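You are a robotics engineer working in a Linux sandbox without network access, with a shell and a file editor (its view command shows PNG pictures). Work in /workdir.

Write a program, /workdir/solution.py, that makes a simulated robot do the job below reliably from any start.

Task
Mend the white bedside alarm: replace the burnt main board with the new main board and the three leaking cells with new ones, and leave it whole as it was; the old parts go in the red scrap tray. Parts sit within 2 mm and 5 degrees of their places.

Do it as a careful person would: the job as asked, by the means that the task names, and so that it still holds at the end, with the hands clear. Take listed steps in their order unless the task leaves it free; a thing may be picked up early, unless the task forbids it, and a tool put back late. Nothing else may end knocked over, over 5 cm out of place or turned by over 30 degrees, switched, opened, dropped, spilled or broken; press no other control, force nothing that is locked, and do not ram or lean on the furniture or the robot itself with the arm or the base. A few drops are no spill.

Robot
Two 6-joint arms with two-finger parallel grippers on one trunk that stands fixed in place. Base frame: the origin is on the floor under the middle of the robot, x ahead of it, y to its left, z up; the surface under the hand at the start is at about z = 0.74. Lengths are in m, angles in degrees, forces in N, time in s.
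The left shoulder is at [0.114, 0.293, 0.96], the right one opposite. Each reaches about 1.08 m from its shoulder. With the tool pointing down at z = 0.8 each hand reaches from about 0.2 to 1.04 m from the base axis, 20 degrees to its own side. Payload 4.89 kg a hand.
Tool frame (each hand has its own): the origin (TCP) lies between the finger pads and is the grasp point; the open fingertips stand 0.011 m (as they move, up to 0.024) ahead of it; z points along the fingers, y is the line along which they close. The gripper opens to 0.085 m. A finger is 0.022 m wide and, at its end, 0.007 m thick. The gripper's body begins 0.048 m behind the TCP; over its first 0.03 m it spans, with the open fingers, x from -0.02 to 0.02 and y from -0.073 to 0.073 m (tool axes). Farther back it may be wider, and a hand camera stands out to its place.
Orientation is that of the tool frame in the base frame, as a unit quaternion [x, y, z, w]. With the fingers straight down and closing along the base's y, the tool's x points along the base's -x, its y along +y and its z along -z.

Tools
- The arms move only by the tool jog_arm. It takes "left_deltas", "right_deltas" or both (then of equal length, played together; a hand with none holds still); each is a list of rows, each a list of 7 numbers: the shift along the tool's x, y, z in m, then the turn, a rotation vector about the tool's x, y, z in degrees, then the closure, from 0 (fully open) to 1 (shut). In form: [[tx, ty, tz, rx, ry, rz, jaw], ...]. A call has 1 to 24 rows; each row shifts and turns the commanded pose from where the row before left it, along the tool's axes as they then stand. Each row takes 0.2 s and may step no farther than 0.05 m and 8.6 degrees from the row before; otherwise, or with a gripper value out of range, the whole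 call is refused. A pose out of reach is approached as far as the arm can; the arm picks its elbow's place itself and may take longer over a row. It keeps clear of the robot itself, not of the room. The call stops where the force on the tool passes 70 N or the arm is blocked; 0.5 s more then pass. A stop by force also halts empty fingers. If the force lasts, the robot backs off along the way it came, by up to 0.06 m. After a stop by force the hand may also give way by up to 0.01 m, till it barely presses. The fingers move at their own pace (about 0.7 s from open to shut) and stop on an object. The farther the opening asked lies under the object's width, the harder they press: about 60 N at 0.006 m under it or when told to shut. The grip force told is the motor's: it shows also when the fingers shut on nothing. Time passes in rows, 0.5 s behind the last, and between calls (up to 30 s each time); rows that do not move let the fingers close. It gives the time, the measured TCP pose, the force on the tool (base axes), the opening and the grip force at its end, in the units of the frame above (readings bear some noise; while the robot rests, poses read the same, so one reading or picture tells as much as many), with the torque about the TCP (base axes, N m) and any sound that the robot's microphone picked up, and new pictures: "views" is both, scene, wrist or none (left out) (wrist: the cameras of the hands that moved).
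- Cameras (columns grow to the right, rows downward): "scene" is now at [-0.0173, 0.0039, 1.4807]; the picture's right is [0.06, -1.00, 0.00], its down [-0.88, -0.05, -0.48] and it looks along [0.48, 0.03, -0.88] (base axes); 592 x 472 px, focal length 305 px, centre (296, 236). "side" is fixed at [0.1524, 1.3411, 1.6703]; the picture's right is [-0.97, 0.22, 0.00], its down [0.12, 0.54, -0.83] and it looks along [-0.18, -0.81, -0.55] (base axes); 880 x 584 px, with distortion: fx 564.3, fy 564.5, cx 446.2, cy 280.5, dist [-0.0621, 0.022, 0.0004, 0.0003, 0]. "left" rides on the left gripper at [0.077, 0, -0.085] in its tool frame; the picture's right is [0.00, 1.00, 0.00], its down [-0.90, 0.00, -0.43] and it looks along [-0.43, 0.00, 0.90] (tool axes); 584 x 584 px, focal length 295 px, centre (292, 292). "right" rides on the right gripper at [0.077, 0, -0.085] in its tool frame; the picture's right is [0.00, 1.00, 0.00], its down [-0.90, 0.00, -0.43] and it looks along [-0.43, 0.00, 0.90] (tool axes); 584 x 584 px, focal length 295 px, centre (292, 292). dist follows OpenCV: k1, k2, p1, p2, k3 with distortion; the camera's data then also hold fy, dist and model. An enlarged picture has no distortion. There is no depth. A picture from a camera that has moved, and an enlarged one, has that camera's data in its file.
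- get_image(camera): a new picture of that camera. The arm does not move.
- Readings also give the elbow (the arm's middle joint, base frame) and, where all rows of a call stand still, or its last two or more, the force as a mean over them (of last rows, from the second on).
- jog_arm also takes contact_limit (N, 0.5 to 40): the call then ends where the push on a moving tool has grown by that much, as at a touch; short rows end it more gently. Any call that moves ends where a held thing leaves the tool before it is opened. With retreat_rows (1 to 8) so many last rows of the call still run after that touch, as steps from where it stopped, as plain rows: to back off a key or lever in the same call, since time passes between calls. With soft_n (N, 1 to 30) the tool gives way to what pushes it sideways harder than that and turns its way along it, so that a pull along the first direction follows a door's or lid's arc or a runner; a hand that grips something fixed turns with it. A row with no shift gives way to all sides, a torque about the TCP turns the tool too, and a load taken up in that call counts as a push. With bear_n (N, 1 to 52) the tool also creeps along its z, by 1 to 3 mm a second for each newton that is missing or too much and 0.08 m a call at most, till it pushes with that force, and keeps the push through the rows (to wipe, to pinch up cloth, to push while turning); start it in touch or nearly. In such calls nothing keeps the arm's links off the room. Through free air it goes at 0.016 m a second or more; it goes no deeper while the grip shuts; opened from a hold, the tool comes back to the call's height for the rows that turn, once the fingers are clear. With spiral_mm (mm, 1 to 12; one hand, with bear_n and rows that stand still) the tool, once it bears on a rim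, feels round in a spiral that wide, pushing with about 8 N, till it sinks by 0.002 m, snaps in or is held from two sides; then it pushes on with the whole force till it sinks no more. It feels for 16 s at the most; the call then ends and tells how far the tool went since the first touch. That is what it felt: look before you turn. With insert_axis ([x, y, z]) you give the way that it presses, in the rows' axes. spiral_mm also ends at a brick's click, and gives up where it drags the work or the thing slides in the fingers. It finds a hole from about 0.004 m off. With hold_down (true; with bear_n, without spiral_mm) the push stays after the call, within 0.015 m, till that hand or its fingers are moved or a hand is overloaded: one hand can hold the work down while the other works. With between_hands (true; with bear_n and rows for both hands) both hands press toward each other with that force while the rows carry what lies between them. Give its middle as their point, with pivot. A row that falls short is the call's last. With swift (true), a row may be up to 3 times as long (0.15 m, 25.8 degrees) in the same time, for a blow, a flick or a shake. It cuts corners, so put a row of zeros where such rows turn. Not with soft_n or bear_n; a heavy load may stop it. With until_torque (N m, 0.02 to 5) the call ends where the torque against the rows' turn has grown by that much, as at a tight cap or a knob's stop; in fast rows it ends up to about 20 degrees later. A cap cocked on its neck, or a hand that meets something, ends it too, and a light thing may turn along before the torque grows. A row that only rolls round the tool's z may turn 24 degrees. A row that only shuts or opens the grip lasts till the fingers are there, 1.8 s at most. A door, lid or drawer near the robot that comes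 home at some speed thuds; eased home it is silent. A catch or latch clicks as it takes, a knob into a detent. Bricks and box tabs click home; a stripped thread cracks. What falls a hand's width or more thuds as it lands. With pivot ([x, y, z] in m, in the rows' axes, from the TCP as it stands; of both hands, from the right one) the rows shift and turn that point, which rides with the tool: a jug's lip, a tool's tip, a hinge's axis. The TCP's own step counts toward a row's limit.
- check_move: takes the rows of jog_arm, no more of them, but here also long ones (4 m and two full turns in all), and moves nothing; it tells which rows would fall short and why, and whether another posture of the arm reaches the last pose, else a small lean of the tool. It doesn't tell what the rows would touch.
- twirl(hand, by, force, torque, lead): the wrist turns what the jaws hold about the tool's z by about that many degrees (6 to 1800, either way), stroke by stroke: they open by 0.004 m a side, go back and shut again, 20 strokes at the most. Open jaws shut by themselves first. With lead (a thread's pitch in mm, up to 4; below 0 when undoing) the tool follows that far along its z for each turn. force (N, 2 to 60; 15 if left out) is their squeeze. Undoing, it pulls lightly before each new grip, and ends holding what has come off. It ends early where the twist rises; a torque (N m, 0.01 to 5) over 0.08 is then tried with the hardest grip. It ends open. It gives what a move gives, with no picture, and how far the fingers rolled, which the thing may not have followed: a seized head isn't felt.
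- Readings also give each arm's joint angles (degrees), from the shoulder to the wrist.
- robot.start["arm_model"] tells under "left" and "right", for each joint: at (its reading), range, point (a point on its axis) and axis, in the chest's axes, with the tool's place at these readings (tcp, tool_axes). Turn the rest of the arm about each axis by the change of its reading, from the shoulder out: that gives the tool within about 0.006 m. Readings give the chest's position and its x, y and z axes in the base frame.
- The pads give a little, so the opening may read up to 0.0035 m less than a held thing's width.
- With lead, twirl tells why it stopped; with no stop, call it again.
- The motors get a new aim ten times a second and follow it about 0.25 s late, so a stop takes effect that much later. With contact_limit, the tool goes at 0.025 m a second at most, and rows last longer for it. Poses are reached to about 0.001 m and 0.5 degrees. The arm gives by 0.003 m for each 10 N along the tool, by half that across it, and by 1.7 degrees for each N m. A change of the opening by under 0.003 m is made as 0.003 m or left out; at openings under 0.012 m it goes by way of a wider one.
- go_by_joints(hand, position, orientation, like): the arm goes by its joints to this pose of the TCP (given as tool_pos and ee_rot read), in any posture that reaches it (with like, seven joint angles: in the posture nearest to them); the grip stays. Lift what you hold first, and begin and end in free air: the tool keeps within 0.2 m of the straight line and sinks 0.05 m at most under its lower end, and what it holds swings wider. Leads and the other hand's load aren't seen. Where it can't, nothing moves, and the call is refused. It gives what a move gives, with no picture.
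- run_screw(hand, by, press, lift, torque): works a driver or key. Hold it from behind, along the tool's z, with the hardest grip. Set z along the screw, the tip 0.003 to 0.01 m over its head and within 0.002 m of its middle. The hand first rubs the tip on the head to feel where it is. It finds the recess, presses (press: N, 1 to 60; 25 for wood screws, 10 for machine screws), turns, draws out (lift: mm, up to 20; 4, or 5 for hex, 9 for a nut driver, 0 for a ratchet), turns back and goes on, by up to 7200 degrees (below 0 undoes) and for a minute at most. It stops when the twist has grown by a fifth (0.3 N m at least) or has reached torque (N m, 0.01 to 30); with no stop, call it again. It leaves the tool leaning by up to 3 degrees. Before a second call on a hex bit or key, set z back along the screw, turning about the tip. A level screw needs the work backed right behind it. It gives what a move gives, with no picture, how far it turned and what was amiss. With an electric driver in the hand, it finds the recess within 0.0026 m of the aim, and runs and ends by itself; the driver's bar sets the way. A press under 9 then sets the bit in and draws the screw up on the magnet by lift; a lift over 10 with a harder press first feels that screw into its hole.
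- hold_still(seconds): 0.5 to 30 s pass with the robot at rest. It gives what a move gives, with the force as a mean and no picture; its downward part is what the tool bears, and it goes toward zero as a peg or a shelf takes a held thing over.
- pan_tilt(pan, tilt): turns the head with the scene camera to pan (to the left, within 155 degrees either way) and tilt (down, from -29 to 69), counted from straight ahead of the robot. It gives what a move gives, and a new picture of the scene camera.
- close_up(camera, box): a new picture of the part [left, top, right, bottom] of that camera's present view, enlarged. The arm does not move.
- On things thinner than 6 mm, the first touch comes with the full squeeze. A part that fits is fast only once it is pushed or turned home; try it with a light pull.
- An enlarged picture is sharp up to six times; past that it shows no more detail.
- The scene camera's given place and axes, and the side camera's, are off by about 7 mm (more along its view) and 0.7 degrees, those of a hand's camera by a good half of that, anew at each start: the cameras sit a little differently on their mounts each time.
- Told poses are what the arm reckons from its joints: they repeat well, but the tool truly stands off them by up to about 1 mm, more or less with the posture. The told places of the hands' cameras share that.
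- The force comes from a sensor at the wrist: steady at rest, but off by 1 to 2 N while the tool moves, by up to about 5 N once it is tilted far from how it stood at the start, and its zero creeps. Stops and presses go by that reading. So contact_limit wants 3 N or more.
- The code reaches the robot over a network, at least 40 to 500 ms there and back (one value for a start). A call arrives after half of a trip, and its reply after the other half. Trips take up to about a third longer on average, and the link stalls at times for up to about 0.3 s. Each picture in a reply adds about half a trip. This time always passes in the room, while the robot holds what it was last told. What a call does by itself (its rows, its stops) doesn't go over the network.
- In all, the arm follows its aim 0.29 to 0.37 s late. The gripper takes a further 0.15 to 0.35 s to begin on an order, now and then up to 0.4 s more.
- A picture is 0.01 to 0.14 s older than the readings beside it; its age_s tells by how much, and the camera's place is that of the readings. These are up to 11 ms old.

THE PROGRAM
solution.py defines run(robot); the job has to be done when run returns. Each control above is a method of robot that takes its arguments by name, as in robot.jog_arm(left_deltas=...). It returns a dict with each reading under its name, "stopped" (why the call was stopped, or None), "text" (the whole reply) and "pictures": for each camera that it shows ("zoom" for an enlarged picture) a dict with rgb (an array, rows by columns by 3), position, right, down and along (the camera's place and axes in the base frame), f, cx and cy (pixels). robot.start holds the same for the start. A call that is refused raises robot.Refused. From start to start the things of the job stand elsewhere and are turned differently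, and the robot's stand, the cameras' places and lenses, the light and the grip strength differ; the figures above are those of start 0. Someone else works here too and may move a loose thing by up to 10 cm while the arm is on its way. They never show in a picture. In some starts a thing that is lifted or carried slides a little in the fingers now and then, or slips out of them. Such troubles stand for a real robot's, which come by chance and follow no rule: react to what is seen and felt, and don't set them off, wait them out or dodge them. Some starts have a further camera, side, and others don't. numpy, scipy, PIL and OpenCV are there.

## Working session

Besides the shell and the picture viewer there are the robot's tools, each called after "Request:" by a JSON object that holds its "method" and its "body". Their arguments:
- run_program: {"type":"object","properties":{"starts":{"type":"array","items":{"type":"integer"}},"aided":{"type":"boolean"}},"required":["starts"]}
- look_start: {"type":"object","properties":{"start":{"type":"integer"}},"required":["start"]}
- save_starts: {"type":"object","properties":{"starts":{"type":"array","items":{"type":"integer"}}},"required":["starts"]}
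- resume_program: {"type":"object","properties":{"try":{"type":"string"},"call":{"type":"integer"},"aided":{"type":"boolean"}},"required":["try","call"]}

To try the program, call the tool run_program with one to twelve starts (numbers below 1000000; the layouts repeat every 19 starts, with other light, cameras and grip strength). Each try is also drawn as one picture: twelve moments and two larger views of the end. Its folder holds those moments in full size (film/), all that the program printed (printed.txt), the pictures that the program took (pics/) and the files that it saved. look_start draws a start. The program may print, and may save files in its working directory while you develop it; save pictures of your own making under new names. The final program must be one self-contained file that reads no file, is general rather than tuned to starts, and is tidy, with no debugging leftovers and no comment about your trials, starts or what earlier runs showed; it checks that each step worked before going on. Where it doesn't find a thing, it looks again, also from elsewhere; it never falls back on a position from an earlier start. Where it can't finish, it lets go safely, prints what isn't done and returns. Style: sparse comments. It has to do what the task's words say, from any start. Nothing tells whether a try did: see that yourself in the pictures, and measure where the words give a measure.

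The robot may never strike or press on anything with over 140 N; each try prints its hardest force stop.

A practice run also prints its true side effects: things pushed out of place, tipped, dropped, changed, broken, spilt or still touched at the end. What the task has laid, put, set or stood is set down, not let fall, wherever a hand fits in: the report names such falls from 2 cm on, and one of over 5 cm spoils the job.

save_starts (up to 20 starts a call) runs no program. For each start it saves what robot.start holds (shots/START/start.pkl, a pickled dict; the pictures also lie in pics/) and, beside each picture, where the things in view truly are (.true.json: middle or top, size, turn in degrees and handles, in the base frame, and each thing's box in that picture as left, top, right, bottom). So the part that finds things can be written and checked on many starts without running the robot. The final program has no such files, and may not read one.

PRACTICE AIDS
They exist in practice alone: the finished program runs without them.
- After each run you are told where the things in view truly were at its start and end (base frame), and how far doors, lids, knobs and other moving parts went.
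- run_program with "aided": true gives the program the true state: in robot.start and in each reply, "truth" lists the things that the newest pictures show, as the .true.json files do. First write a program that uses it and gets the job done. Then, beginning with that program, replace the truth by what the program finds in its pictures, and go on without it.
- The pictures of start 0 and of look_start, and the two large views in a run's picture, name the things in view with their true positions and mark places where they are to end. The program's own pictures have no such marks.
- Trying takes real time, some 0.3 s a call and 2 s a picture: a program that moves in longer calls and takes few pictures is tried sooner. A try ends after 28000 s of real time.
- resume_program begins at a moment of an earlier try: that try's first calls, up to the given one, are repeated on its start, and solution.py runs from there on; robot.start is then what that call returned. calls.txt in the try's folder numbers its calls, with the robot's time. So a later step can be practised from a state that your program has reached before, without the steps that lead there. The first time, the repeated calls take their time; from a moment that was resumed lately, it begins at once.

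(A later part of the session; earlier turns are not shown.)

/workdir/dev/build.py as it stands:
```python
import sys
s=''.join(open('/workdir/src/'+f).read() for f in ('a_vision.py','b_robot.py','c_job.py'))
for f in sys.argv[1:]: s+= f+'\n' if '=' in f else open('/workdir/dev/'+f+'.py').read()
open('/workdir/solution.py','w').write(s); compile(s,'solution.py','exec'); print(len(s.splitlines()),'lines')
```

Request:
{"method": "run_program", "body": {"starts": [100,101,102,103,104,105,106,107,108,109]}}

```text
start 100: the program ran to its end; ended at 726 s after 368 calls; force stops 0; side effects: none; picture: runs/045_start100/film.png
truly, at the start (base frame, m): clock front case middle [0.395, 0.15, 0.759], turned -96.0 degrees; new main board middle [0.345, -0.067, 0.764], turned -89.0 degrees; clock back shell middle [0.393, 0.15, 0.775], turned -96.0 degrees; new cell middle [0.288, -0.159, 0.756], turned 100.0 degrees; new cell middle [0.419, 0.017, 0.756], turned 129.0 degrees; new cell middle [0.37, -0.26, 0.745], turned -89.0 degrees; battery bay lid middle [0.391, 0.136, 0.785], turned -96.0 degrees; red scrap tray top [0.496, -0.13, 0.755], turned -89.0 degrees; scrap tray middle [0.496, -0.13, 0.764], turned -89.0 degrees; teal t-shirt middle [0.594, 0.587, 0.776], its own corners (two of the hem, then the upper outer ends) [[0.539, 0.542, 0.741], [0.576, 0.658, 0.741], [0.517, 0.587, 0.744], [0.618, 0.507, 0.741]], the middle of its top edge [0.553, 0.507, 0.762], 14% lying open; leaflet middle [0.754, 0.058, 0.873], turned -85.0 degrees; project board middle [0.417, 0.074, 0.75], turned -89.0 degrees; banana plug middle [0.454, 0.698, 0.746], turned 180.0 degrees; banana plug middle [0.416, 0.698, 0.746], turned 180.0 degrees
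truly, at the end (base frame, m): clock front case middle [0.405, 0.154, 0.759], turned -96.0 degrees; new main board middle [0.406, 0.176, 0.767], turned -96.0 degrees; clock back shell middle [0.403, 0.154, 0.775], turned -96.0 degrees; new cell middle [0.404, 0.164, 0.784], turned -96.0 degrees; new cell middle [0.399, 0.116, 0.784], turned -97.0 degrees; new cell middle [0.402, 0.14, 0.784], turned 83.0 degrees; battery bay lid middle [0.402, 0.14, 0.785], turned -97.0 degrees; burnt main board middle [0.496, -0.174, 0.76], turned -180.0 degrees; leaking cell middle [0.497, -0.126, 0.76], turned -89.0 degrees; leaking cell middle [0.496, -0.099, 0.76], turned -90.0 degrees; leaking cell middle [0.496, -0.072, 0.76], turned -90.0 degrees; red scrap tray top [0.496, -0.13, 0.755], turned -89.0 degrees; banana plug middle [0.416, 0.698, 0.746], turned 180.0 degrees; teal t-shirt middle [0.594, 0.587, 0.776], its own corners (two of the hem, then the upper outer ends) [[0.539, 0.542, 0.741], [0.576, 0.658, 0.741], [0.517, 0.587, 0.744], [0.618, 0.507, 0.741]], the middle of its top edge [0.553, 0.507, 0.762], 14% lying open; banana plug middle [0.454, 0.698, 0.746], turned 180.0 degrees; banana plug middle [0.374, 0.698, 0.746], turned 180.0 degrees
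The clock is mended.

start 101: the program ran to its end; ended at 713 s after 349 calls; force stops 0; side effects: none; picture: runs/045_start101/film.png
truly, at the start (base frame, m): clock front case middle [0.518, 0.081, 0.759], turned -106.0 degrees; new main board middle [0.355, -0.087, 0.764], turned -91.0 degrees; clock back shell middle [0.517, 0.081, 0.775], turned -106.0 degrees; new cell middle [0.417, 0.065, 0.756], turned -44.0 degrees; new cell middle [0.408, -0.021, 0.756], turned 100.0 degrees; new cell middle [0.28, -0.256, 0.756], turned -40.0 degrees; battery bay lid middle [0.513, 0.068, 0.785], turned -106.0 degrees; red scrap tray top [0.504, -0.155, 0.755], turned -91.0 degrees; scrap tray middle [0.504, -0.155, 0.764], turned -91.0 degrees; leaflet middle [0.786, 0.125, 0.873], turned -70.0 degrees; project board middle [0.433, 0.051, 0.75], turned -91.0 degrees; teal t-shirt middle [0.594, 0.587, 0.776], its own corners (two of the hem, then the upper outer ends) [[0.539, 0.542, 0.741], [0.576, 0.658, 0.741], [0.517, 0.587, 0.744], [0.618, 0.507, 0.741]], the middle of its top edge [0.553, 0.507, 0.762], 14% lying open; folded grey t-shirt middle [0.664, -0.491, 0.769], turned -89.0 degrees; folded grey t-shirt middle [0.681, -0.486, 0.749], turned -91.0 degrees
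truly, at the end (base frame, m): clock front case middle [0.53, 0.081, 0.759], turned -106.0 degrees; new main board middle [0.534, 0.102, 0.767], turned -106.0 degrees; clock back shell middle [0.528, 0.081, 0.775], turned -106.0 degrees; new cell middle [0.531, 0.091, 0.784], turned -106.0 degrees; new cell middle [0.524, 0.068, 0.784], turned -106.0 degrees; new cell middle [0.518, 0.045, 0.784], turned -106.0 degrees; battery bay lid middle [0.524, 0.068, 0.785], turned -106.0 degrees; burnt main board middle [0.504, -0.203, 0.76], turned 179.0 degrees; leaking cell middle [0.505, -0.152, 0.76], turned -92.0 degrees; leaking cell middle [0.506, -0.126, 0.76], turned -91.0 degrees; leaking cell middle [0.506, -0.1, 0.76], turned -91.0 degrees; red scrap tray top [0.504, -0.155, 0.755], turned -91.0 degrees; teal t-shirt middle [0.594, 0.587, 0.776], its own corners (two of the hem, then the upper outer ends) [[0.539, 0.542, 0.741], [0.576, 0.658, 0.741], [0.517, 0.587, 0.744], [0.618, 0.507, 0.741]], the middle of its top edge [0.553, 0.507, 0.762], 14% lying open; banana plug middle [0.416, 0.698, 0.746], turned 180.0 degrees; banana plug middle [0.454, 0.698, 0.746], turned 180.0 degrees; banana plug middle [0.374, 0.698, 0.746], turned 180.0 degrees
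The clock is mended.

start 102: the program ran to its end; ended at 727 s after 395 calls; force stops 0; side effects: none; picture: runs/045_start102/film.png
truly, at the start (base frame, m): clock front case middle [0.463, 0.172, 0.759], turned -72.0 degrees; new main board middle [0.34, -0.017, 0.764], turned -90.0 degrees; clock back shell middle [0.462, 0.171, 0.775], turned -72.0 degrees; new cell middle [0.245, -0.086, 0.745], turned 1.0 degrees; new cell middle [0.25, -0.037, 0.754], turned 102.0 degrees; new cell middle [0.268, -0.254, 0.745], turned -174.0 degrees; battery bay lid middle [0.466, 0.158, 0.785], turned -72.0 degrees; red scrap tray top [0.496, -0.037, 0.755], turned -86.0 degrees; scrap tray middle [0.496, -0.037, 0.764], turned -86.0 degrees; teal t-shirt middle [0.594, 0.637, 0.776], its own corners (two of the hem, then the upper outer ends) [[0.539, 0.592, 0.741], [0.576, 0.708, 0.741], [0.517, 0.637, 0.744], [0.618, 0.557, 0.741]], the middle of its top edge [0.553, 0.557, 0.762], 14% lying open; project board middle [0.415, 0.123, 0.75], turned -90.0 degrees; leaflet middle [0.791, 0.172, 0.873], turned -100.0 degrees; banana plug middle [0.454, 0.748, 0.746], turned 180.0 degrees; banana plug middle [0.416, 0.748, 0.746], turned 180.0 degrees
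truly, at the end (base frame, m): clock front case middle [0.467, 0.178, 0.759], turned -71.0 degrees; new main board middle [0.458, 0.199, 0.767], turned -72.0 degrees; clock back shell middle [0.465, 0.178, 0.775], turned -72.0 degrees; new cell middle [0.47, 0.164, 0.784], turned -72.0 degrees; battery bay lid middle [0.47, 0.164, 0.785], turned -72.0 degrees; burnt main board middle [0.501, -0.085, 0.76], turned 3.0 degrees; leaking cell middle [0.494, -0.039, 0.76], turned 94.0 degrees; leaking cell middle [0.492, -0.01, 0.76], turned 95.0 degrees; leaking cell middle [0.491, 0.016, 0.76], turned 95.0 degrees; red scrap tray top [0.496, -0.038, 0.755], turned -86.0 degrees; teal t-shirt middle [0.594, 0.637, 0.776], its own corners (two of the hem, then the upper outer ends) [[0.539, 0.592, 0.741], [0.576, 0.708, 0.741], [0.517, 0.637, 0.744], [0.618, 0.557, 0.741]], the middle of its top edge [0.553, 0.557, 0.762], 14% lying open; banana plug middle [0.416, 0.748, 0.746], turned 180.0 degrees; banana plug middle [0.416, -0.502, 0.746], turned 0.0 degrees; banana plug middle [0.454, 0.748, 0.746], turned 180.0 degrees; banana plug middle [0.454, -0.502, 0.746], turned 0.0 degrees; banana plug middle [0.374, 0.748, 0.746], turned 180.0 degrees
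The clock is mended.

start 103: the program ran to its end; ended at 661 s after 349 calls; force stops 0; side effects: none; picture: runs/045_start103/film.png
truly, at the start (base frame, m): clock front case middle [0.414, 0.115, 0.759], turned -67.0 degrees; new main board middle [0.39, -0.067, 0.764], turned -90.0 degrees; clock back shell middle [0.412, 0.114, 0.775], turned -67.0 degrees; new cell middle [0.525, 0.053, 0.756], turned -104.0 degrees; new cell middle [0.529, -0.018, 0.756], turned -97.0 degrees; new cell middle [0.365, -0.291, 0.745], turned -80.0 degrees; battery bay lid middle [0.418, 0.101, 0.785], turned -67.0 degrees; red scrap tray top [0.54, -0.132, 0.755], turned -90.0 degrees; scrap tray middle [0.54, -0.132, 0.764], turned -90.0 degrees; teal t-shirt middle [0.644, 0.587, 0.776], its own corners (two of the hem, then the upper outer ends) [[0.589, 0.542, 0.741], [0.626, 0.658, 0.741], [0.567, 0.587, 0.744], [0.668, 0.507, 0.741]], the middle of its top edge [0.603, 0.507, 0.762], 14% lying open; leaflet middle [0.796, -0.017, 0.873], turned -106.0 degrees; project board middle [0.465, 0.073, 0.75], turned -90.0 degrees
truly, at the end (base frame, m): clock front case middle [0.427, 0.118, 0.759], turned -67.0 degrees; new main board middle [0.417, 0.138, 0.767], turned -67.0 degrees; clock back shell middle [0.425, 0.117, 0.775], turned -68.0 degrees; new cell middle [0.44, 0.082, 0.784], turned -68.0 degrees; new cell middle [0.431, 0.104, 0.784], turned -68.0 degrees; new cell middle [0.422, 0.127, 0.784], turned -68.0 degrees; battery bay lid middle [0.431, 0.104, 0.785], turned -68.0 degrees; burnt main board middle [0.542, -0.181, 0.76], turned 0.0 degrees; leaking cell middle [0.539, -0.132, 0.76], turned 90.0 degrees; leaking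 cell middle [0.541, -0.104, 0.76], turned 90.0 degrees; leaking cell middle [0.541, -0.077, 0.76], turned 90.0 degrees; red scrap tray top [0.54, -0.133, 0.755], turned -90.0 degrees; banana plug middle [0.424, 0.698, 0.746], turned 180.0 degrees; banana plug middle [0.386, 0.698, 0.746], turned -180.0 degrees; banana plug middle [0.466, 0.698, 0.746], turned 180.0 degrees; banana plug middle [0.344, 0.698, 0.746], turned 180.0 degrees
The clock is mended.

start 104: the program ran to its end; ended at 681 s after 366 calls; force stops 0; side effects: none; picture: runs/045_start104/film.png
truly, at the start (base frame, m): clock front case middle [0.376, 0.032, 0.759], turned -111.0 degrees; new main board middle [0.341, -0.132, 0.764], turned -91.0 degrees; clock back shell middle [0.374, 0.033, 0.775], turned -111.0 degrees; new cell middle [0.266, -0.219, 0.756], turned 25.0 degrees; new cell middle [0.249, -0.114, 0.753], turned 97.0 degrees; new cell middle [0.309, -0.294, 0.756], turned 20.0 degrees; battery bay lid middle [0.369, 0.02, 0.785], turned -111.0 degrees; red scrap tray top [0.49, -0.199, 0.755], turned -91.0 degrees; scrap tray middle [0.49, -0.199, 0.764], turned -91.0 degrees; leaflet middle [0.807, 0.135, 0.873], turned -71.0 degrees; folded grey t-shirt middle [0.664, -0.541, 0.769], turned -89.0 degrees; project board middle [0.419, 0.007, 0.75], turned -91.0 degrees; folded grey t-shirt middle [0.681, -0.536, 0.749], turned -91.0 degrees; banana plug middle [0.454, -0.602, 0.746], turned 0.0 degrees; teal t-shirt middle [0.594, 0.537, 0.776], its own corners (two of the hem, then the upper outer ends) [[0.539, 0.492, 0.741], [0.576, 0.608, 0.741], [0.517, 0.537, 0.744], [0.618, 0.457, 0.741]], the middle of its top edge [0.553, 0.457,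 0.762], 14% lying open
truly, at the end (base frame, m): clock front case middle [0.382, 0.033, 0.759], turned -110.0 degrees; new main board middle [0.387, 0.054, 0.767], turned -110.0 degrees; clock back shell middle [0.38, 0.034, 0.775], turned -110.0 degrees; new cell middle [0.375, 0.02, 0.784], turned -111.0 degrees; new cell middle [0.383, 0.043, 0.784], turned -110.0 degrees; new cell middle [0.367, -0.002, 0.784], turned -111.0 degrees; battery bay lid middle [0.375, 0.02, 0.785], turned -110.0 degrees; burnt main board middle [0.487, -0.244, 0.76], turned 178.0 degrees; leaking cell middle [0.491, -0.196, 0.76], turned -91.0 degrees; leaking cell middle [0.492, -0.167, 0.76], turned -90.0 degrees; leaking cell middle [0.491, -0.139, 0.76], turned -91.0 degrees; red scrap tray top [0.49, -0.199, 0.755], turned -91.0 degrees; banana plug middle [0.416, 0.648, 0.746], turned 180.0 degrees; banana plug middle [0.454, 0.648, 0.746], turned 180.0 degrees; scrap tray middle [0.49, -0.199, 0.764], turned -91.0 degrees; teal t-shirt middle [0.594, 0.537, 0.776], its own corners (two of the hem, then the upper outer ends) [[0.539, 0.492, 0.741], [0.576, 0.608, 0.741], [0.517, 0.537, 0.744], [0.618, 0.457, 0.741]], the middle of its top edge [0.553, 0.457, 0.762], 14% lying open
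The clock is mended.

start 105: the program ran to its end; ended at 605 s after 326 calls; force stops 0; side effects: none; picture: runs/045_start105/film.png
truly, at the start (base frame, m): clock front case middle [0.503, 0.149, 0.759], turned -122.0 degrees; new main board middle [0.501, 0.022, 0.764], turned -90.0 degrees; clock back shell middle [0.501, 0.15, 0.775], turned -122.0 degrees; new cell middle [0.377, -0.075, 0.745], turned -9.0 degrees; new cell middle [0.456, -0.022, 0.756], turned 179.0 degrees; new cell middle [0.464, -0.14, 0.756], turned 175.0 degrees; battery bay lid middle [0.494, 0.138, 0.785], turned -122.0 degrees; red scrap tray top [0.651, -0.043, 0.755], turned -90.0 degrees; scrap tray middle [0.651, -0.043, 0.764], turned -90.0 degrees; project board middle [0.576, 0.162, 0.75], turned -90.0 degrees; teal t-shirt middle [0.743, 0.687, 0.776], its own corners (two of the hem, then the upper outer ends) [[0.688, 0.642, 0.741], [0.726, 0.758, 0.741], [0.667, 0.687, 0.744], [0.768, 0.607, 0.741]], the middle of its top edge [0.703, 0.607, 0.762], 14% lying open; leaflet middle [0.943, 0.269, 0.873], turned -94.0 degrees
truly, at the end (base frame, m): clock front case middle [0.512, 0.149, 0.759], turned -122.0 degrees; new main board middle [0.522, 0.168, 0.767], turned -122.0 degrees; clock back shell middle [0.511, 0.15, 0.775], turned -123.0 degrees; new cell middle [0.503, 0.138, 0.785], turned -123.0 degrees; new cell middle [0.516, 0.158, 0.784], turned -123.0 degrees; new cell middle [0.49, 0.118, 0.784], turned -123.0 degrees; battery bay lid middle [0.503, 0.138, 0.785], turned -123.0 degrees; burnt main board middle [0.652, -0.091, 0.76], turned -180.0 degrees; leaking cell middle [0.652, -0.041, 0.76], turned -90.0 degrees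; leaking cell middle [0.652, -0.012, 0.76], turned -90.0 degrees; leaking cell middle [0.651, 0.013, 0.76], turned -91.0 degrees; red scrap tray top [0.651, -0.043, 0.755], turned -90.0 degrees; jack plug middle [0.406, -0.452, 0.746], turned 0.0 degrees; jack plug middle [0.444, -0.452, 0.746], turned 0.0 degrees; banana plug middle [0.486, -0.451, 0.746], turned 0.0 degrees; banana plug middle [0.524, -0.451, 0.746], turned 0.0 degrees
The clock is mended.

start 106: the program ran to its end; ended at 688 s after 372 calls; force stops 0; side effects: none; picture: runs/045_start106/film.png
truly, at the start (base frame, m): clock front case middle [0.525, 0.193, 0.759], turned -109.0 degrees; new main board middle [0.39, -0.017, 0.764], turned -90.0 degrees; clock back shell middle [0.524, 0.193, 0.775], turned -109.0 degrees; new cell middle [0.322, -0.051, 0.756], turned 103.0 degrees; new cell middle [0.535, 0.047, 0.756], turned -150.0 degrees; new cell middle [0.431, -0.206, 0.745], turned 84.0 degrees; battery bay lid middle [0.519, 0.18, 0.785], turned -109.0 degrees; red scrap tray top [0.54, -0.082, 0.755], turned -90.0 degrees; teal t-shirt middle [0.644, 0.637, 0.776], its own corners (two of the hem, then the upper outer ends) [[0.589, 0.592, 0.741], [0.626, 0.708, 0.741], [0.567, 0.637, 0.744], [0.668, 0.557, 0.741]], the middle of its top edge [0.603, 0.557, 0.762], 14% lying open; scrap tray middle [0.54, -0.082, 0.764], turned -90.0 degrees; leaflet middle [0.842, 0.069, 0.873], turned -107.0 degrees; banana plug middle [0.504, 0.748, 0.746], turned 180.0 degrees; banana plug middle [0.466, 0.748, 0.746], turned 180.0 degrees; folded grey t-shirt middle [0.714, -0.441, 0.769], turned -89.0 degrees; folded grey t-shirt middle [0.731, -0.436, 0.749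], turned -91.0 degrees; banana plug middle [0.424, 0.748, 0.746], turned 180.0 degrees
truly, at the end (base frame, m): clock front case middle [0.537, 0.196, 0.759], turned -109.0 degrees; new main board middle [0.542, 0.218, 0.767], turned -109.0 degrees; clock back shell middle [0.535, 0.197, 0.775], turned -109.0 degrees; new cell middle [0.538, 0.206, 0.784], turned -109.0 degrees; battery bay lid middle [0.531, 0.184, 0.785], turned -109.0 degrees; burnt main board middle [0.542, -0.129, 0.76], turned 180.0 degrees; leaking cell middle [0.542, -0.076, 0.76], turned -90.0 degrees; leaking cell middle [0.541, -0.051, 0.76], turned -91.0 degrees; leaking cell middle [0.541, -0.025, 0.76], turned -91.0 degrees; red scrap tray top [0.54, -0.082, 0.755], turned -90.0 degrees; banana plug middle [0.424, 0.748, 0.746], turned 180.0 degrees; banana plug middle [0.386, 0.748, 0.746], turned -180.0 degrees; banana plug middle [0.466, 0.748, 0.746], turned 180.0 degrees; banana plug middle [0.424, -0.502, 0.746], turned 0.0 degrees; banana plug middle [0.386, -0.502, 0.746], turned 0.0 degrees; banana plug middle [0.466, -0.502, 0.746], turned 0.0 degrees
The clock is mended.

start 107: the program ran to its end; ended at 738 s after 388 calls; force stops 0; side effects: none; picture: runs/045_start107/film.png
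truly, at the start (base frame, m): clock front case middle [0.387, 0.168, 0.759], turned -134.0 degrees; new main board middle [0.344, -0.054, 0.764], turned -91.0 degrees; clock back shell middle [0.386, 0.169, 0.775], turned -134.0 degrees; new cell middle [0.268, -0.058, 0.756], turned -54.0 degrees; new cell middle [0.248, -0.226, 0.753], turned 87.0 degrees; new cell middle [0.315, -0.243, 0.753], turned 16.0 degrees; battery bay lid middle [0.376, 0.159, 0.785], turned -134.0 degrees; red scrap tray top [0.496, -0.045, 0.755], turned 139.0 degrees; scrap tray middle [0.496, -0.045, 0.764], turned 139.0 degrees; teal t-shirt middle [0.594, 0.587, 0.776], its own corners (two of the hem, then the upper outer ends) [[0.539, 0.542, 0.741], [0.576, 0.658, 0.741], [0.517, 0.587, 0.744], [0.618, 0.507, 0.741]], the middle of its top edge [0.553, 0.507, 0.762], 14% lying open; project board middle [0.422, 0.084, 0.75], turned -91.0 degrees; leaflet middle [0.745, 0.201, 0.873], turned -89.0 degrees; banana plug middle [0.454, 0.698, 0.746], turned 180.0 degrees; banana plug middle [0.416, 0.698, 0.746], turned 180.0 degrees; banana plug middle [0.374, 0.698, 0.746], turned 180.0 degrees; banana plug middle [0.336, 0.698, 0.746], turned -180.0 degrees
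truly, at the end (base frame, m): clock front case middle [0.392, 0.17, 0.759], turned -134.0 degrees; new main board middle [0.406, 0.188, 0.767], turned -134.0 degrees; clock back shell middle [0.391, 0.172, 0.775], turned -134.0 degrees; new cell middle [0.381, 0.162, 0.784], turned -134.0 degrees; new cell middle [0.365, 0.144, 0.784], turned -134.0 degrees; new cell middle [0.398, 0.179, 0.784], turned -134.0 degrees; battery bay lid middle [0.381, 0.162, 0.785], turned -134.0 degrees; burnt main board middle [0.461, -0.012, 0.76], turned -131.0 degrees; leaking cell middle [0.498, -0.045, 0.76], turned -41.0 degrees; leaking cell middle [0.518, -0.063, 0.76], turned -41.0 degrees; leaking cell middle [0.539, -0.08, 0.76], turned -41.0 degrees; red scrap tray top [0.496, -0.045, 0.755], turned 139.0 degrees; teal t-shirt middle [0.594, 0.587, 0.776], its own corners (two of the hem, then the upper outer ends) [[0.539, 0.542, 0.741], [0.576, 0.658, 0.741], [0.517, 0.587, 0.744], [0.618, 0.507, 0.741]], the middle of its top edge [0.553, 0.507, 0.762], 14% lying open; banana plug middle [0.416, 0.698, 0.746], turned 180.0 degrees; banana plug middle [0.454, 0.698, 0.746], turned 180.0 degrees; banana plug middle [0.374, 0.698, 0.746], turned 180.0 degrees
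Could not fit new cell 1: the new cell 1 cannot be set down.
While withdrawing: the new cell 1 cannot be set down
The clock is mended.

start 108: the program ran to its end; ended at 705 s after 334 calls; force stops 0; side effects: none; picture: runs/045_start108/film.png
truly, at the start (base frame, m): clock front case middle [0.529, 0.151, 0.759], turned -68.0 degrees; new main board middle [0.372, -0.087, 0.764], turned -88.0 degrees; clock back shell middle [0.527, 0.15, 0.775], turned -68.0 degrees; new cell middle [0.329, -0.164, 0.756], turned 30.0 degrees; new cell middle [0.437, 0.023, 0.756], turned -163.0 degrees; new cell middle [0.318, -0.246, 0.756], turned 134.0 degrees; battery bay lid middle [0.532, 0.137, 0.785], turned -68.0 degrees; red scrap tray top [0.524, -0.148, 0.755], turned -88.0 degrees; scrap tray middle [0.524, -0.148, 0.764], turned -88.0 degrees; teal t-shirt middle [0.594, 0.587, 0.776], its own corners (two of the hem, then the upper outer ends) [[0.539, 0.542, 0.741], [0.576, 0.658, 0.741], [0.517, 0.587, 0.744], [0.618, 0.507, 0.741]], the middle of its top edge [0.553, 0.507, 0.762], 14% lying open; project board middle [0.443, 0.055, 0.75], turned -88.0 degrees; leaflet middle [0.779, 0.107, 0.873], turned -96.0 degrees
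truly, at the end (base frame, m): clock front case middle [0.53, 0.152, 0.759], turned -68.0 degrees; new main board middle [0.521, 0.172, 0.767], turned -68.0 degrees; clock back shell middle [0.529, 0.151, 0.775], turned -68.0 degrees; new cell middle [0.543, 0.116, 0.784], turned -68.0 degrees; new cell middle [0.525, 0.161, 0.784], turned -68.0 degrees; new cell middle [0.534, 0.138, 0.784], turned -68.0 degrees; battery bay lid middle [0.534, 0.138, 0.785], turned -68.0 degrees; burnt main board middle [0.524, -0.195, 0.76], turned 0.0 degrees; leaking cell middle [0.524, -0.145, 0.76], turned 92.0 degrees; leaking cell middle [0.52, -0.101, 0.76], turned 88.0 degrees; leaking cell middle [0.524, -0.087, 0.76], turned 91.0 degrees; red scrap tray top [0.524, -0.148, 0.755], turned -88.0 degrees; teal t-shirt middle [0.594, 0.587, 0.776], its own corners (two of the hem, then the upper outer ends) [[0.539, 0.542, 0.741], [0.576, 0.658, 0.741], [0.517, 0.587, 0.744], [0.618, 0.507, 0.741]], the middle of its top edge [0.553, 0.507, 0.762], 14% lying open; banana plug middle [0.416, 0.698, 0.746], turned 180.0 degrees; banana plug middle [0.454, 0.698, 0.746], turned 180.0 degrees; banana plug middle [0.374, 0.698, 0.746], turned 180.0 degrees
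The clock is mended.

start 109: the program ran to its end; ended at 666 s after 342 calls; force stops 0; side effects: none; picture: runs/045_start109/film.png
truly, at the start (base frame, m): clock front case middle [0.449, 0.279, 0.759], turned -98.0 degrees; new main board middle [0.34, 0.033, 0.764], turned -90.0 degrees; clock back shell middle [0.447, 0.28, 0.775], turned -98.0 degrees; new cell middle [0.391, 0.09, 0.756], turned 151.0 degrees; new cell middle [0.247, -0.057, 0.753], turned 69.0 degrees; new cell middle [0.444, -0.191, 0.745], turned 143.0 degrees; battery bay lid middle [0.445, 0.266, 0.785], turned -98.0 degrees; red scrap tray top [0.49, -0.032, 0.755], turned -90.0 degrees; scrap tray middle [0.49, -0.032, 0.764], turned -90.0 degrees; leaflet middle [0.803, 0.169, 0.873], turned -83.0 degrees; project board middle [0.415, 0.173, 0.75], turned -90.0 degrees; teal t-shirt middle [0.594, 0.687, 0.776], its own corners (two of the hem, then the upper outer ends) [[0.539, 0.642, 0.741], [0.576, 0.758, 0.741], [0.517, 0.687, 0.744], [0.618, 0.607, 0.741]], the middle of its top edge [0.553, 0.607, 0.762], 14% lying open; banana plug middle [0.454, 0.798, 0.746], turned 180.0 degrees; banana plug middle [0.416, 0.798, 0.746], turned 180.0 degrees; banana plug middle [0.374, 0.798, 0.746], turned 180.0 degrees; banana plug middle [0.336, 0.798, 0.746], turned -180.0 degrees
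truly, at the end (base frame, m): clock front case middle [0.45, 0.285, 0.759], turned -96.0 degrees; new main board middle [0.45, 0.307, 0.767], turned -96.0 degrees; clock back shell middle [0.448, 0.285, 0.775], turned -96.0 degrees; new cell middle [0.446, 0.272, 0.785], turned -96.0 degrees; new cell middle [0.444, 0.248, 0.785], turned -96.0 degrees; new cell middle [0.449, 0.295, 0.784], turned -96.0 degrees; battery bay lid middle [0.446, 0.272, 0.785], turned -97.0 degrees; burnt main board middle [0.491, -0.078, 0.76], turned -180.0 degrees; leaking cell middle [0.49, -0.024, 0.76], turned -89.0 degrees; leaking cell middle [0.492, 0.002, 0.76], turned -90.0 degrees; leaking cell middle [0.492, 0.026, 0.76], turned -91.0 degrees; red scrap tray top [0.49, -0.032, 0.755], turned -90.0 degrees; banana plug middle [0.416, -0.452, 0.746], turned 0.0 degrees; banana plug middle [0.454, -0.452, 0.746], turned 0.0 degrees; banana plug middle [0.374, -0.452, 0.746], turned 0.0 degrees; banana plug middle [0.336, -0.452, 0.746], turned 0.0 degrees
The clock is mended.
```

```bash
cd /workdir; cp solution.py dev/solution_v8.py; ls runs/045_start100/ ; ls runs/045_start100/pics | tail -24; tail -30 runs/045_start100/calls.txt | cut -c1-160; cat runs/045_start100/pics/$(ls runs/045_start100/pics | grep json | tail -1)
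```

```text
calls.txt
film
film.png
pics
printed.txt
solution.py
355_zoom.json
355_zoom.png
356_zoom.json
356_zoom.png
369_zoom.json
369_zoom.png
371_zoom.json
371_zoom.png
378_zoom.json
378_zoom.png
379_zoom.json
379_zoom.png
389_zoom.json
389_zoom.png
391_zoom.json
391_zoom.png
397_zoom.json
397_zoom.png
399_zoom.json
399_zoom.png
413_zoom.json
413_zoom.png
415_zoom.json
415_zoom.png
339 678.5 s jog_arm
340 680.3 s jog_arm
341 683.9 s jog_arm
342 684.1 s close_up
343 686.0 s jog_arm
344 686.1 s close_up
345 690.4 s jog_arm
346 691.8 s jog_arm
347 693.2 s jog_arm
348 695.0 s jog_arm
349 697.0 s jog_arm
350 697.2 s close_up
351 699.2 s jog_arm
352 699.4 s close_up
353 701.0 s jog_arm
354 702.9 s jog_arm
355 704.3 s jog_arm
356 705.7 s jog_arm
357 707.1 s jog_arm
358 708.5 s jog_arm
359 709.9 s jog_arm
360 711.3 s jog_arm
361 713.1 s jog_arm
362 714.7 s jog_arm
363 716.1 s jog_arm
364 717.5 s jog_arm
365 717.7 s close_up
366 721.7 s jog_arm
367 721.8 s close_up
368 725.7 s jog_arm
{"position": [0.4501, -0.1291, 0.9365], "right": [-0.012, 0.9999, 0.0039], "down": [0.903, 0.0092, 0.4296], "along": [0.4295, 0.0087, -0.9031], "f": 412.9, "cx": 294.1, "cy": 383.0, "age_s": 0.03}
```

```bash
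cd /workdir/dev && cat > bay.py <<'EOF'
import sys,glob,cv2,numpy as np
# raw picture with the most cell blue among the last ones of each run (no hook needed)
ims=[]
for d in sorted(glob.glob('/workdir/runs/'+sys.argv[1]+'*'),key=lambda d:int(d.split('start')[-1])):
    fs=sorted(glob.glob(d+'/pics/*_zoom.png'))[-int(sys.argv[2]) if len(sys.argv)>2 else -9:]
    def blue(f):
        a=cv2.imread(f).astype(float)+8; return ((a[...,0]/a[...,1]>1.7)&(a[...,0]>60))
    def score(f):
        m=blue(f).astype(np.uint8); n,_,st,_=cv2.connectedComponentsWithStats(m); return min(3,(st[1:,4]>250).sum())
    f=max(fs[::-1],key=score); im=cv2.imread(f); ys,xs=np.nonzero(blue(f)); cx,cy=int(np.median(xs)),int(np.median(ys)); r=150
    im=cv2.copyMakeBorder(im,r,r,r,r,0)[cy:cy+2*r,cx:cx+2*r]
    im=cv2.resize(np.clip(im*210./np.percentile(im,97),0,255).astype(np.uint8),(260,260),interpolation=cv2.INTER_AREA); cv2.putText(im,d.split('/')[-1],(3,14),0,.5,(0,0,255)); ims.append(im)
while len(ims)%5: ims.append(ims[0]*0)
cv2.imwrite('/workdir/pics/a.png',np.vstack([np.hstack(ims[i:i+5]) for i in range(0,len(ims),5)]))
EOF
python3 bay.py 045
```

```text
(no output)
```

View /workdir/pics/a.png

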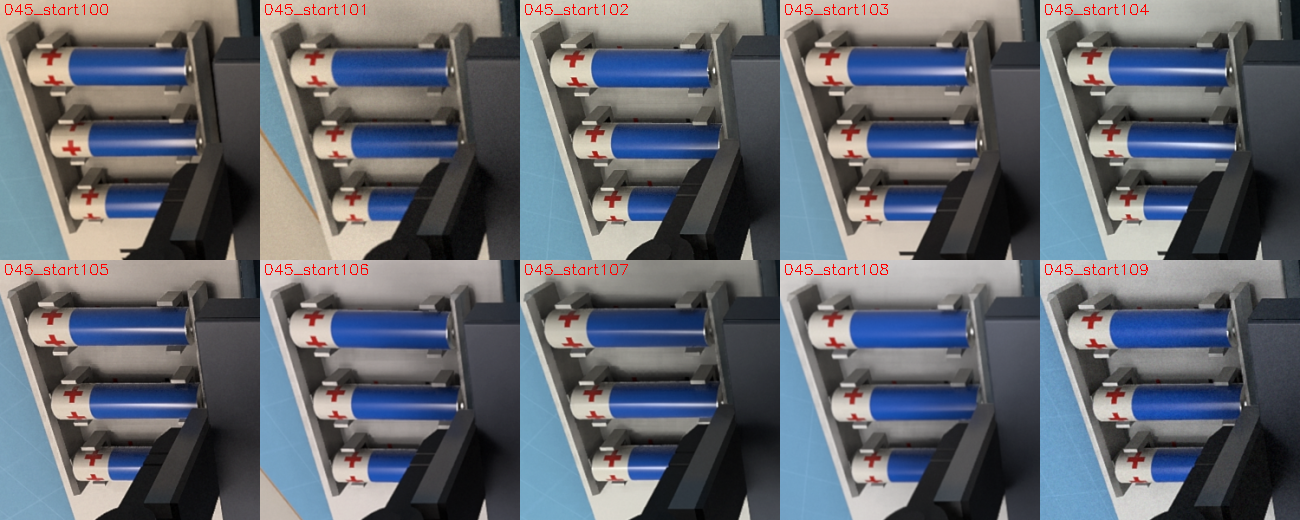

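View /workdir/runs/045_start107/film.png

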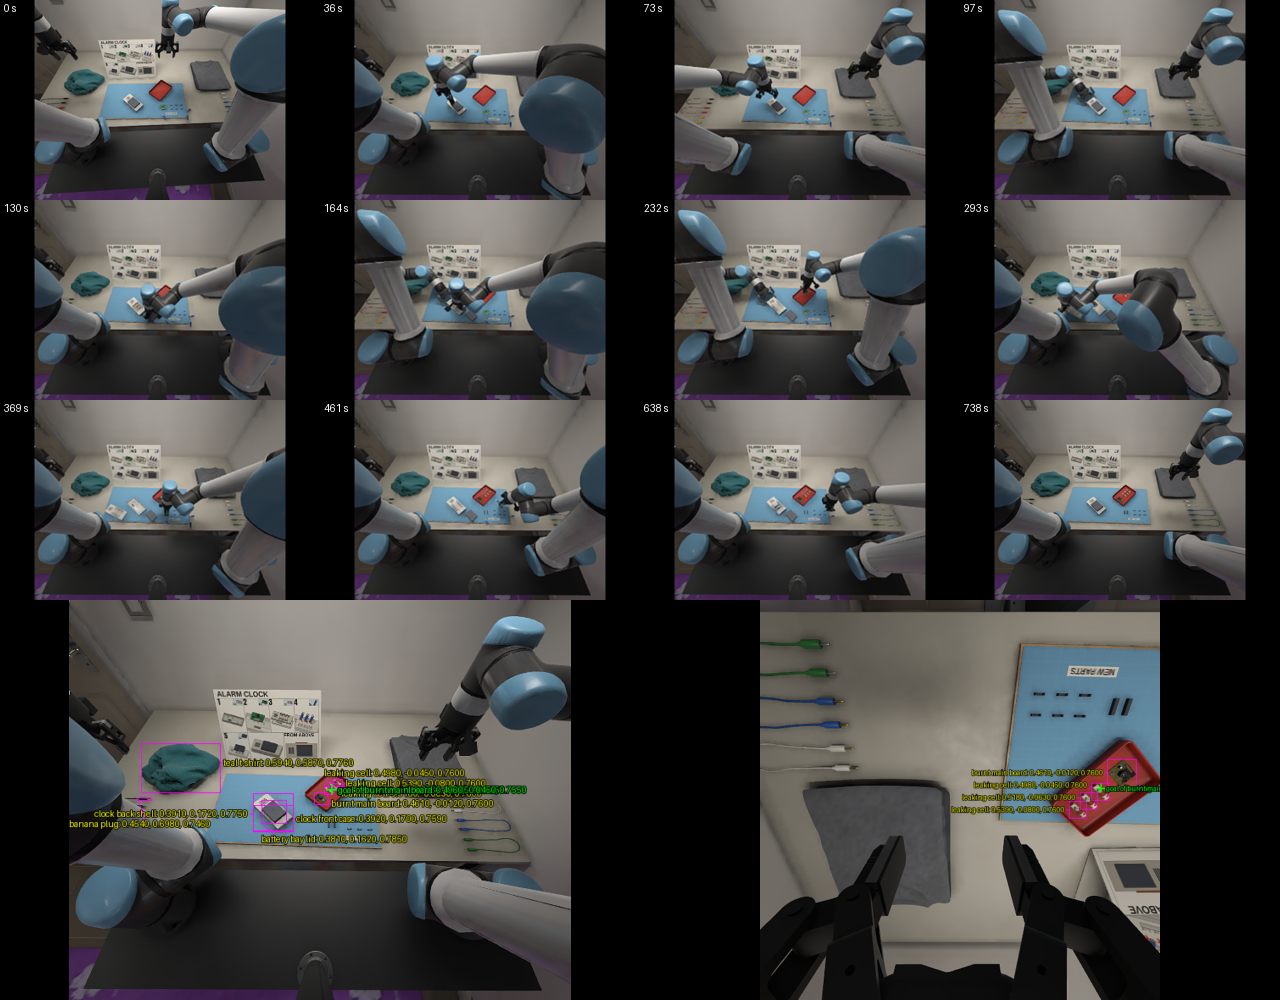

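```bash
cd /workdir && sed -n 228,312p runs/045_start107/calls.txt | awk '{printf "%s:%s:%s  ", $1,$2,substr($4,1,5)}'; echo; ls runs/045_start107/pics | grep png | tr '\n' ' '; sed -n '/STEP 9/,/STEP 10/p' runs/044_start50/log.txt | cut -c1-170 | head -24
```

```text
228:437.0:jog_a  229:437.1:close  230:439.1:jog_a  231:444.6:jog_a  232:445.7:jog_a  233:449.8:jog_a  234:451.1:jog_a  235:452.6:jog_a  236:454.5:jog_a  237:460.9:jog_a  238:463.8:jog_a  239:465.5:jog_a  240:468.7:jog_a  241:471.6:jog_a  242:473.3:jog_a  243:476.6:jog_a  244:479.4:jog_a  245:481.1:jog_a  246:484.4:jog_a  247:487.1:jog_a  248:488.9:jog_a  249:493.2:jog_a  250:496.1:jog_a  251:497.8:jog_a  252:501.1:jog_a  253:503.8:jog_a  254:505.5:jog_a  255:509.4:jog_a  256:512.3:jog_a  257:514.1:jog_a  258:517.2:jog_a  259:520.1:jog_a  260:521.8:jog_a  261:525.0:jog_a  262:527.9:jog_a  263:529.6:jog_a  264:532.8:jog_a  265:535.5:jog_a  266:537.2:jog_a  267:541.6:jog_a  268:544.4:jog_a  269:546.1:jog_a  270:549.3:jog_a  271:552.2:jog_a  272:553.9:jog_a  273:556.7:jog_a  274:558.5:jog_a  275:560.4:jog_a  276:561.8:jog_a  277:565.3:jog_a  278:566.2:jog_a  279:570.0:jog_a  280:570.0:close  281:571.7:jog_a  282:571.7:close  283:573.4:jog_a  284:577.3:jog_a  285:578.6:jog_a  286:579.9:jog_a  287:581.3:jog_a  288:583.0:jog_a  289:586.5:jog_a  290:586.6:close  291:587.1:close  292:588.5:jog_a  293:589.9:jog_a  294:591.2:jog_a  295:592.5:jog_a  296:593.9:jog_a  297:595.2:jog_a  298:596.7:jog_a  299:598.0:jog_a  300:599.0:jog_a  301:602.1:jog_a  302:602.2:close  303:603.9:jog_a  304:603.9:close  305:608.1:jog_a  306:609.5:jog_a  307:610.8:jog_a  308:612.5:jog_a  309:615.7:jog_a  310:615.7:close  311:616.3:close  312:617.7:jog_a  
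000_left.png 000_right.png 000_scene.png 000_side.png 003_scene.png 004_zoom.png 005_zoom.png 006_zoom.png 009_zoom.png 019_zoom.png 021_zoom.png 024_zoom.png 026_zoom.png 030_zoom.png 041_zoom.png 043_zoom.png 046_zoom.png 048_zoom.png 053_zoom.png 063_zoom.png 086_zoom.png 096_zoom.png 103_zoom.png 114_zoom.png 122_zoom.png 132_zoom.png 140_zoom.png 153_zoom.png 158_zoom.png 181_zoom.png 189_zoom.png 200_zoom.png 212_zoom.png 214_zoom.png 221_zoom.png 222_zoom.png 237_zoom.png 239_zoom.png 244_zoom.png 247_zoom.png 265_zoom.png 267_zoom.png 322_zoom.png 325_zoom.png 333_zoom.png 334_zoom.png 346_zoom.png 348_zoom.png 354_zoom.png 355_zoom.png 370_zoom.png 372_zoom.png 385_zoom.png 387_zoom.png 394_zoom.png 395_zoom.png 409_zoom.png 411_zoom.png 417_zoom.png 419_zoom.png 432_zoom.png 434_zoom.png  233  507.8  STEP 9 fit new cell 1
 233  507.8  > put_in new cell 1 20
 233  507.8   > pick_up right new cell 1
 236  514.2      search NEW_CELL r 0.018 (0.2457 -0.2254 0.7540 y-13.2 p0.0) 0.61
 236  514.2     = spot right new cell 1 True
 238  516.6     fit NEW_CELL (0.2462 -0.2259 0.7531 y-3.5 p-22.5) 0.98/0.57 ~ new cell [0.246, -0.226, 0.753] 87.0 22
 238  516.6    = measure_loose (0.2462 -0.2259 0.7531 y-3.5 p-22.5)
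 241  524.9    = lower gap 0.0 side [-0.2 -0.1] right (0.2502 -0.2262 0.7774 y-3.5 p20.1) F[-1.3, -0.8, -0.2] w0.0168
 242  526.5    = settle off [-0.1 -0.2 -0.6] 0.10
 243  528.2    = squeeze True right (0.2503 -0.2263 0.7752 y-3.5 p20.1) F[-1.1, -1.0, -0.6] w0.0101
 244  530.4   = held_squarely False [12.3 1.2 1.6 y-3.4]
 244  530.4   > transfer right new cell 1
 244  530.4    = free_place (0.4175 -0.1949 0.7559 y-91.2 p0.0)
 246  539.6     !  stopped in row 14 (right hand): TOUCH
 246  539.6    = lower gap 14.0 side [0.4 0.5] right (0.4164 -0.2067 0.7767 y-87.7 p42.7) F[0.2, -1.1, 1.5] w0.0101
 249  545.0   > pick_up right new cell 1
 252  548.8      search NEW_CELL r 0.018 (0.4167 -0.1933 0.7559 y-91.2 p0.0) 0.89
 252  548.8     = spot right new cell 1 True
 254  551.2     fit NEW_CELL (0.4170 -0.1941 0.7572 y-90.9 p-0.9) 1.00/1.00 ~ new cell [0.417, -0.194, 0.756] -1.0 14
 254  551.2    = measure_loose (0.4168 -0.1937 0.7560 y-91.1 p-0.0)
 255  556.2    = lower gap 0.0 side [-0.2 -0.3] right (0.4166 -0.1940 0.7762 y-91.5 p0.2) F[-0.7, -0.5, 0.3] w0.0168
 255  556.2    = settle off [-0.2 -0.3 -0.3] 0.42
 256  558.1    = squeeze True right (0.4167 -0.1941 0.7762 y-91.5 p-0.2) F[-0.5, -0.3, 0.5] w0.0103
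 257  560.0   = held_squarely True [0.4 0.0 0.3 y0.3]
```

```bash
cd /workdir && python3 dev/build.py hook LAST=9
```

```text
1694 lines
```

Request:
{"method": "run_program", "body": {"starts": [107], "aided": true}}

```text
start 107: the program ran to its end; ended at 604 s after 302 calls; force stops 0; side effects: none; picture: runs/046_start107/film.png
truly, at the start (base frame, m): clock front case middle [0.387, 0.168, 0.759], turned -134.0 degrees; new main board middle [0.344, -0.054, 0.764], turned -91.0 degrees; clock back shell middle [0.386, 0.169, 0.775], turned -134.0 degrees; new cell middle [0.268, -0.058, 0.756], turned -54.0 degrees; new cell middle [0.248, -0.226, 0.753], turned 87.0 degrees; new cell middle [0.315, -0.243, 0.753], turned 16.0 degrees; battery bay lid middle [0.376, 0.159, 0.785], turned -134.0 degrees; red scrap tray top [0.496, -0.045, 0.755], turned 139.0 degrees; scrap tray middle [0.496, -0.045, 0.764], turned 139.0 degrees; teal t-shirt middle [0.594, 0.587, 0.776], its own corners (two of the hem, then the upper outer ends) [[0.539, 0.542, 0.741], [0.576, 0.658, 0.741], [0.517, 0.587, 0.744], [0.618, 0.507, 0.741]], the middle of its top edge [0.553, 0.507, 0.762], 14% lying open; project board middle [0.422, 0.084, 0.75], turned -91.0 degrees; leaflet middle [0.745, 0.201, 0.873], turned -89.0 degrees; banana plug middle [0.454, 0.698, 0.746], turned 180.0 degrees; banana plug middle [0.416, 0.698, 0.746], turned 180.0 degrees; banana plug middle [0.374, 0.698, 0.746], turned 180.0 degrees; banana plug middle [0.336, 0.698, 0.746], turned -180.0 degrees
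truly, at the end (base frame, m): clock front case middle [0.394, 0.171, 0.759], turned -134.0 degrees; new main board middle [0.408, 0.188, 0.767], turned -134.0 degrees; clock back shell middle [0.392, 0.172, 0.775], turned -134.0 degrees; new cell middle [0.268, -0.058, 0.756], turned -54.0 degrees; new cell middle [0.366, 0.145, 0.785], turned -134.0 degrees; new cell middle [0.315, -0.245, 0.752], turned 17.0 degrees; battery bay lid middle [0.315, 0.053, 0.758], turned -134.0 degrees; burnt main board middle [0.531, -0.073, 0.76], turned -131.0 degrees; leaking cell middle [0.493, -0.04, 0.76], turned -41.0 degrees; leaking cell middle [0.474, -0.025, 0.76], turned -40.0 degrees; leaking cell middle [0.452, -0.007, 0.76], turned -40.0 degrees; red scrap tray top [0.496, -0.045, 0.755], turned 139.0 degrees; teal t-shirt middle [0.594, 0.587, 0.776], its own corners (two of the hem, then the upper outer ends) [[0.539, 0.542, 0.741], [0.576, 0.658, 0.741], [0.517, 0.587, 0.744], [0.618, 0.507, 0.741]], the middle of its top edge [0.553, 0.507, 0.762], 14% lying open; banana plug middle [0.416, 0.698, 0.746], turned 180.0 degrees; banana plug middle [0.454, 0.698, 0.746], turned 180.0 degrees; banana plug middle [0.374, 0.698, 0.746], turned 180.0 degrees
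Could not fit new cell 1: the new cell 1 cannot be set down.
While withdrawing: the new cell 1 cannot be set down
NOT DONE
calls 302 t 604.2
```

```bash
cd /workdir && sed -n '/STEP 9/,$p' runs/046_start107/log.txt | cut -c1-170 | head -30
```

```text
 226  432.0  STEP 9 fit new cell 1
 226  432.0  > put_in new cell 1 20
 226  432.0   > pick_up right new cell 1
 229  436.9      search NEW_CELL r 0.018 (0.2553 -0.2278 0.7540 y166.8 p-0.0) 0.76
 229  436.9     = spot right new cell 1 True
 231  438.6     fit NEW_CELL (0.2457 -0.2257 0.7532 y-3.1 p-23.1) 1.00/0.48 ~ new cell [0.246, -0.226, 0.753] 87.0 22
 231  438.6    = measure_loose (0.2457 -0.2257 0.7532 y-3.1 p-23.1)
 235  451.2     !  stopped in row 16 (right hand): TOUCH
 235  451.2    = lower gap 1.5 side [-0.6 -0.1] right (0.2711 -0.2272 0.7752 y-3.1 p-0.1) F[0.3, 0.1, 0.1] w0.0141
 237  453.9    = settle off [0.5 0.1 0.4] 0.29
 238  455.4    = squeeze True right (0.2722 -0.2270 0.7763 y-3.2 p-0.1) F[0.1, 0.2, 0.0] w0.0099
 239  457.3   = held_squarely False [33.4 0.5 9.7 y-0.7]
 239  457.3   > transfer right new cell 1
 239  457.3    = free_place (0.4169 -0.1425 0.7562 y-134.4 p0.0)
 241  466.7     !  stopped in row 11 (right hand): TOUCH
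 241  466.7    = lower gap 23.0 side [-0.5 -0.6] right (0.3926 -0.1666 0.7779 y-133.5 p22.9) F[-0.2, 0.0, 0.2] w0.0099
 242  468.5    = free_place (0.4515 -0.1957 0.7562 y-134.4 p0.0)
 244  474.3     !  stopped in row 11 (right hand): TOUCH
 244  474.3    = lower gap 23.3 side [-0.2  0. ] right (0.4275 -0.2192 0.7782 y-133.9 p23.1) F[0.6, 0.0, 1.1] w0.0099
 245  476.1    = free_place (0.5051 -0.1968 0.7562 y-116.2 p0.0)
 247  482.4     !  stopped in row 11 (right hand): TOUCH
 247  482.4    = lower gap 22.8 side [-0.3  0.3] right (0.4895 -0.2263 0.7777 y-114.9 p23.2) F[-0.3, 0.1, 0.8] w0.0099
 248  484.1    = free_place (0.4217 0.0850 0.7562 y-134.4 p0.0)
 250  491.4     !  stopped in row 11 (right hand): TOUCH
 250  491.4    = lower gap 23.1 side [ 0.2 -0.5] right (0.3981 0.0610 0.7780 y-133.9 p23.2) F[0.2, -0.4, 0.5] w0.0099
 251  493.1    = free_place (0.4581 0.1192 0.7562 y-134.4 p0.0)
 253  499.2     !  stopped in row 11 (right hand): TOUCH
 253  499.2    = lower gap 23.0 side [ 0.4 -0.4] right (0.4347 0.0953 0.7779 y-133.5 p23.0) F[-0.3, -0.4, 0.9] w0.0099
 254  500.9    = free_place (0.5463 0.0649 0.7562 y-134.4 p0.0)
 256  507.1     !  stopped in row 11 (right hand): TOUCH
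```

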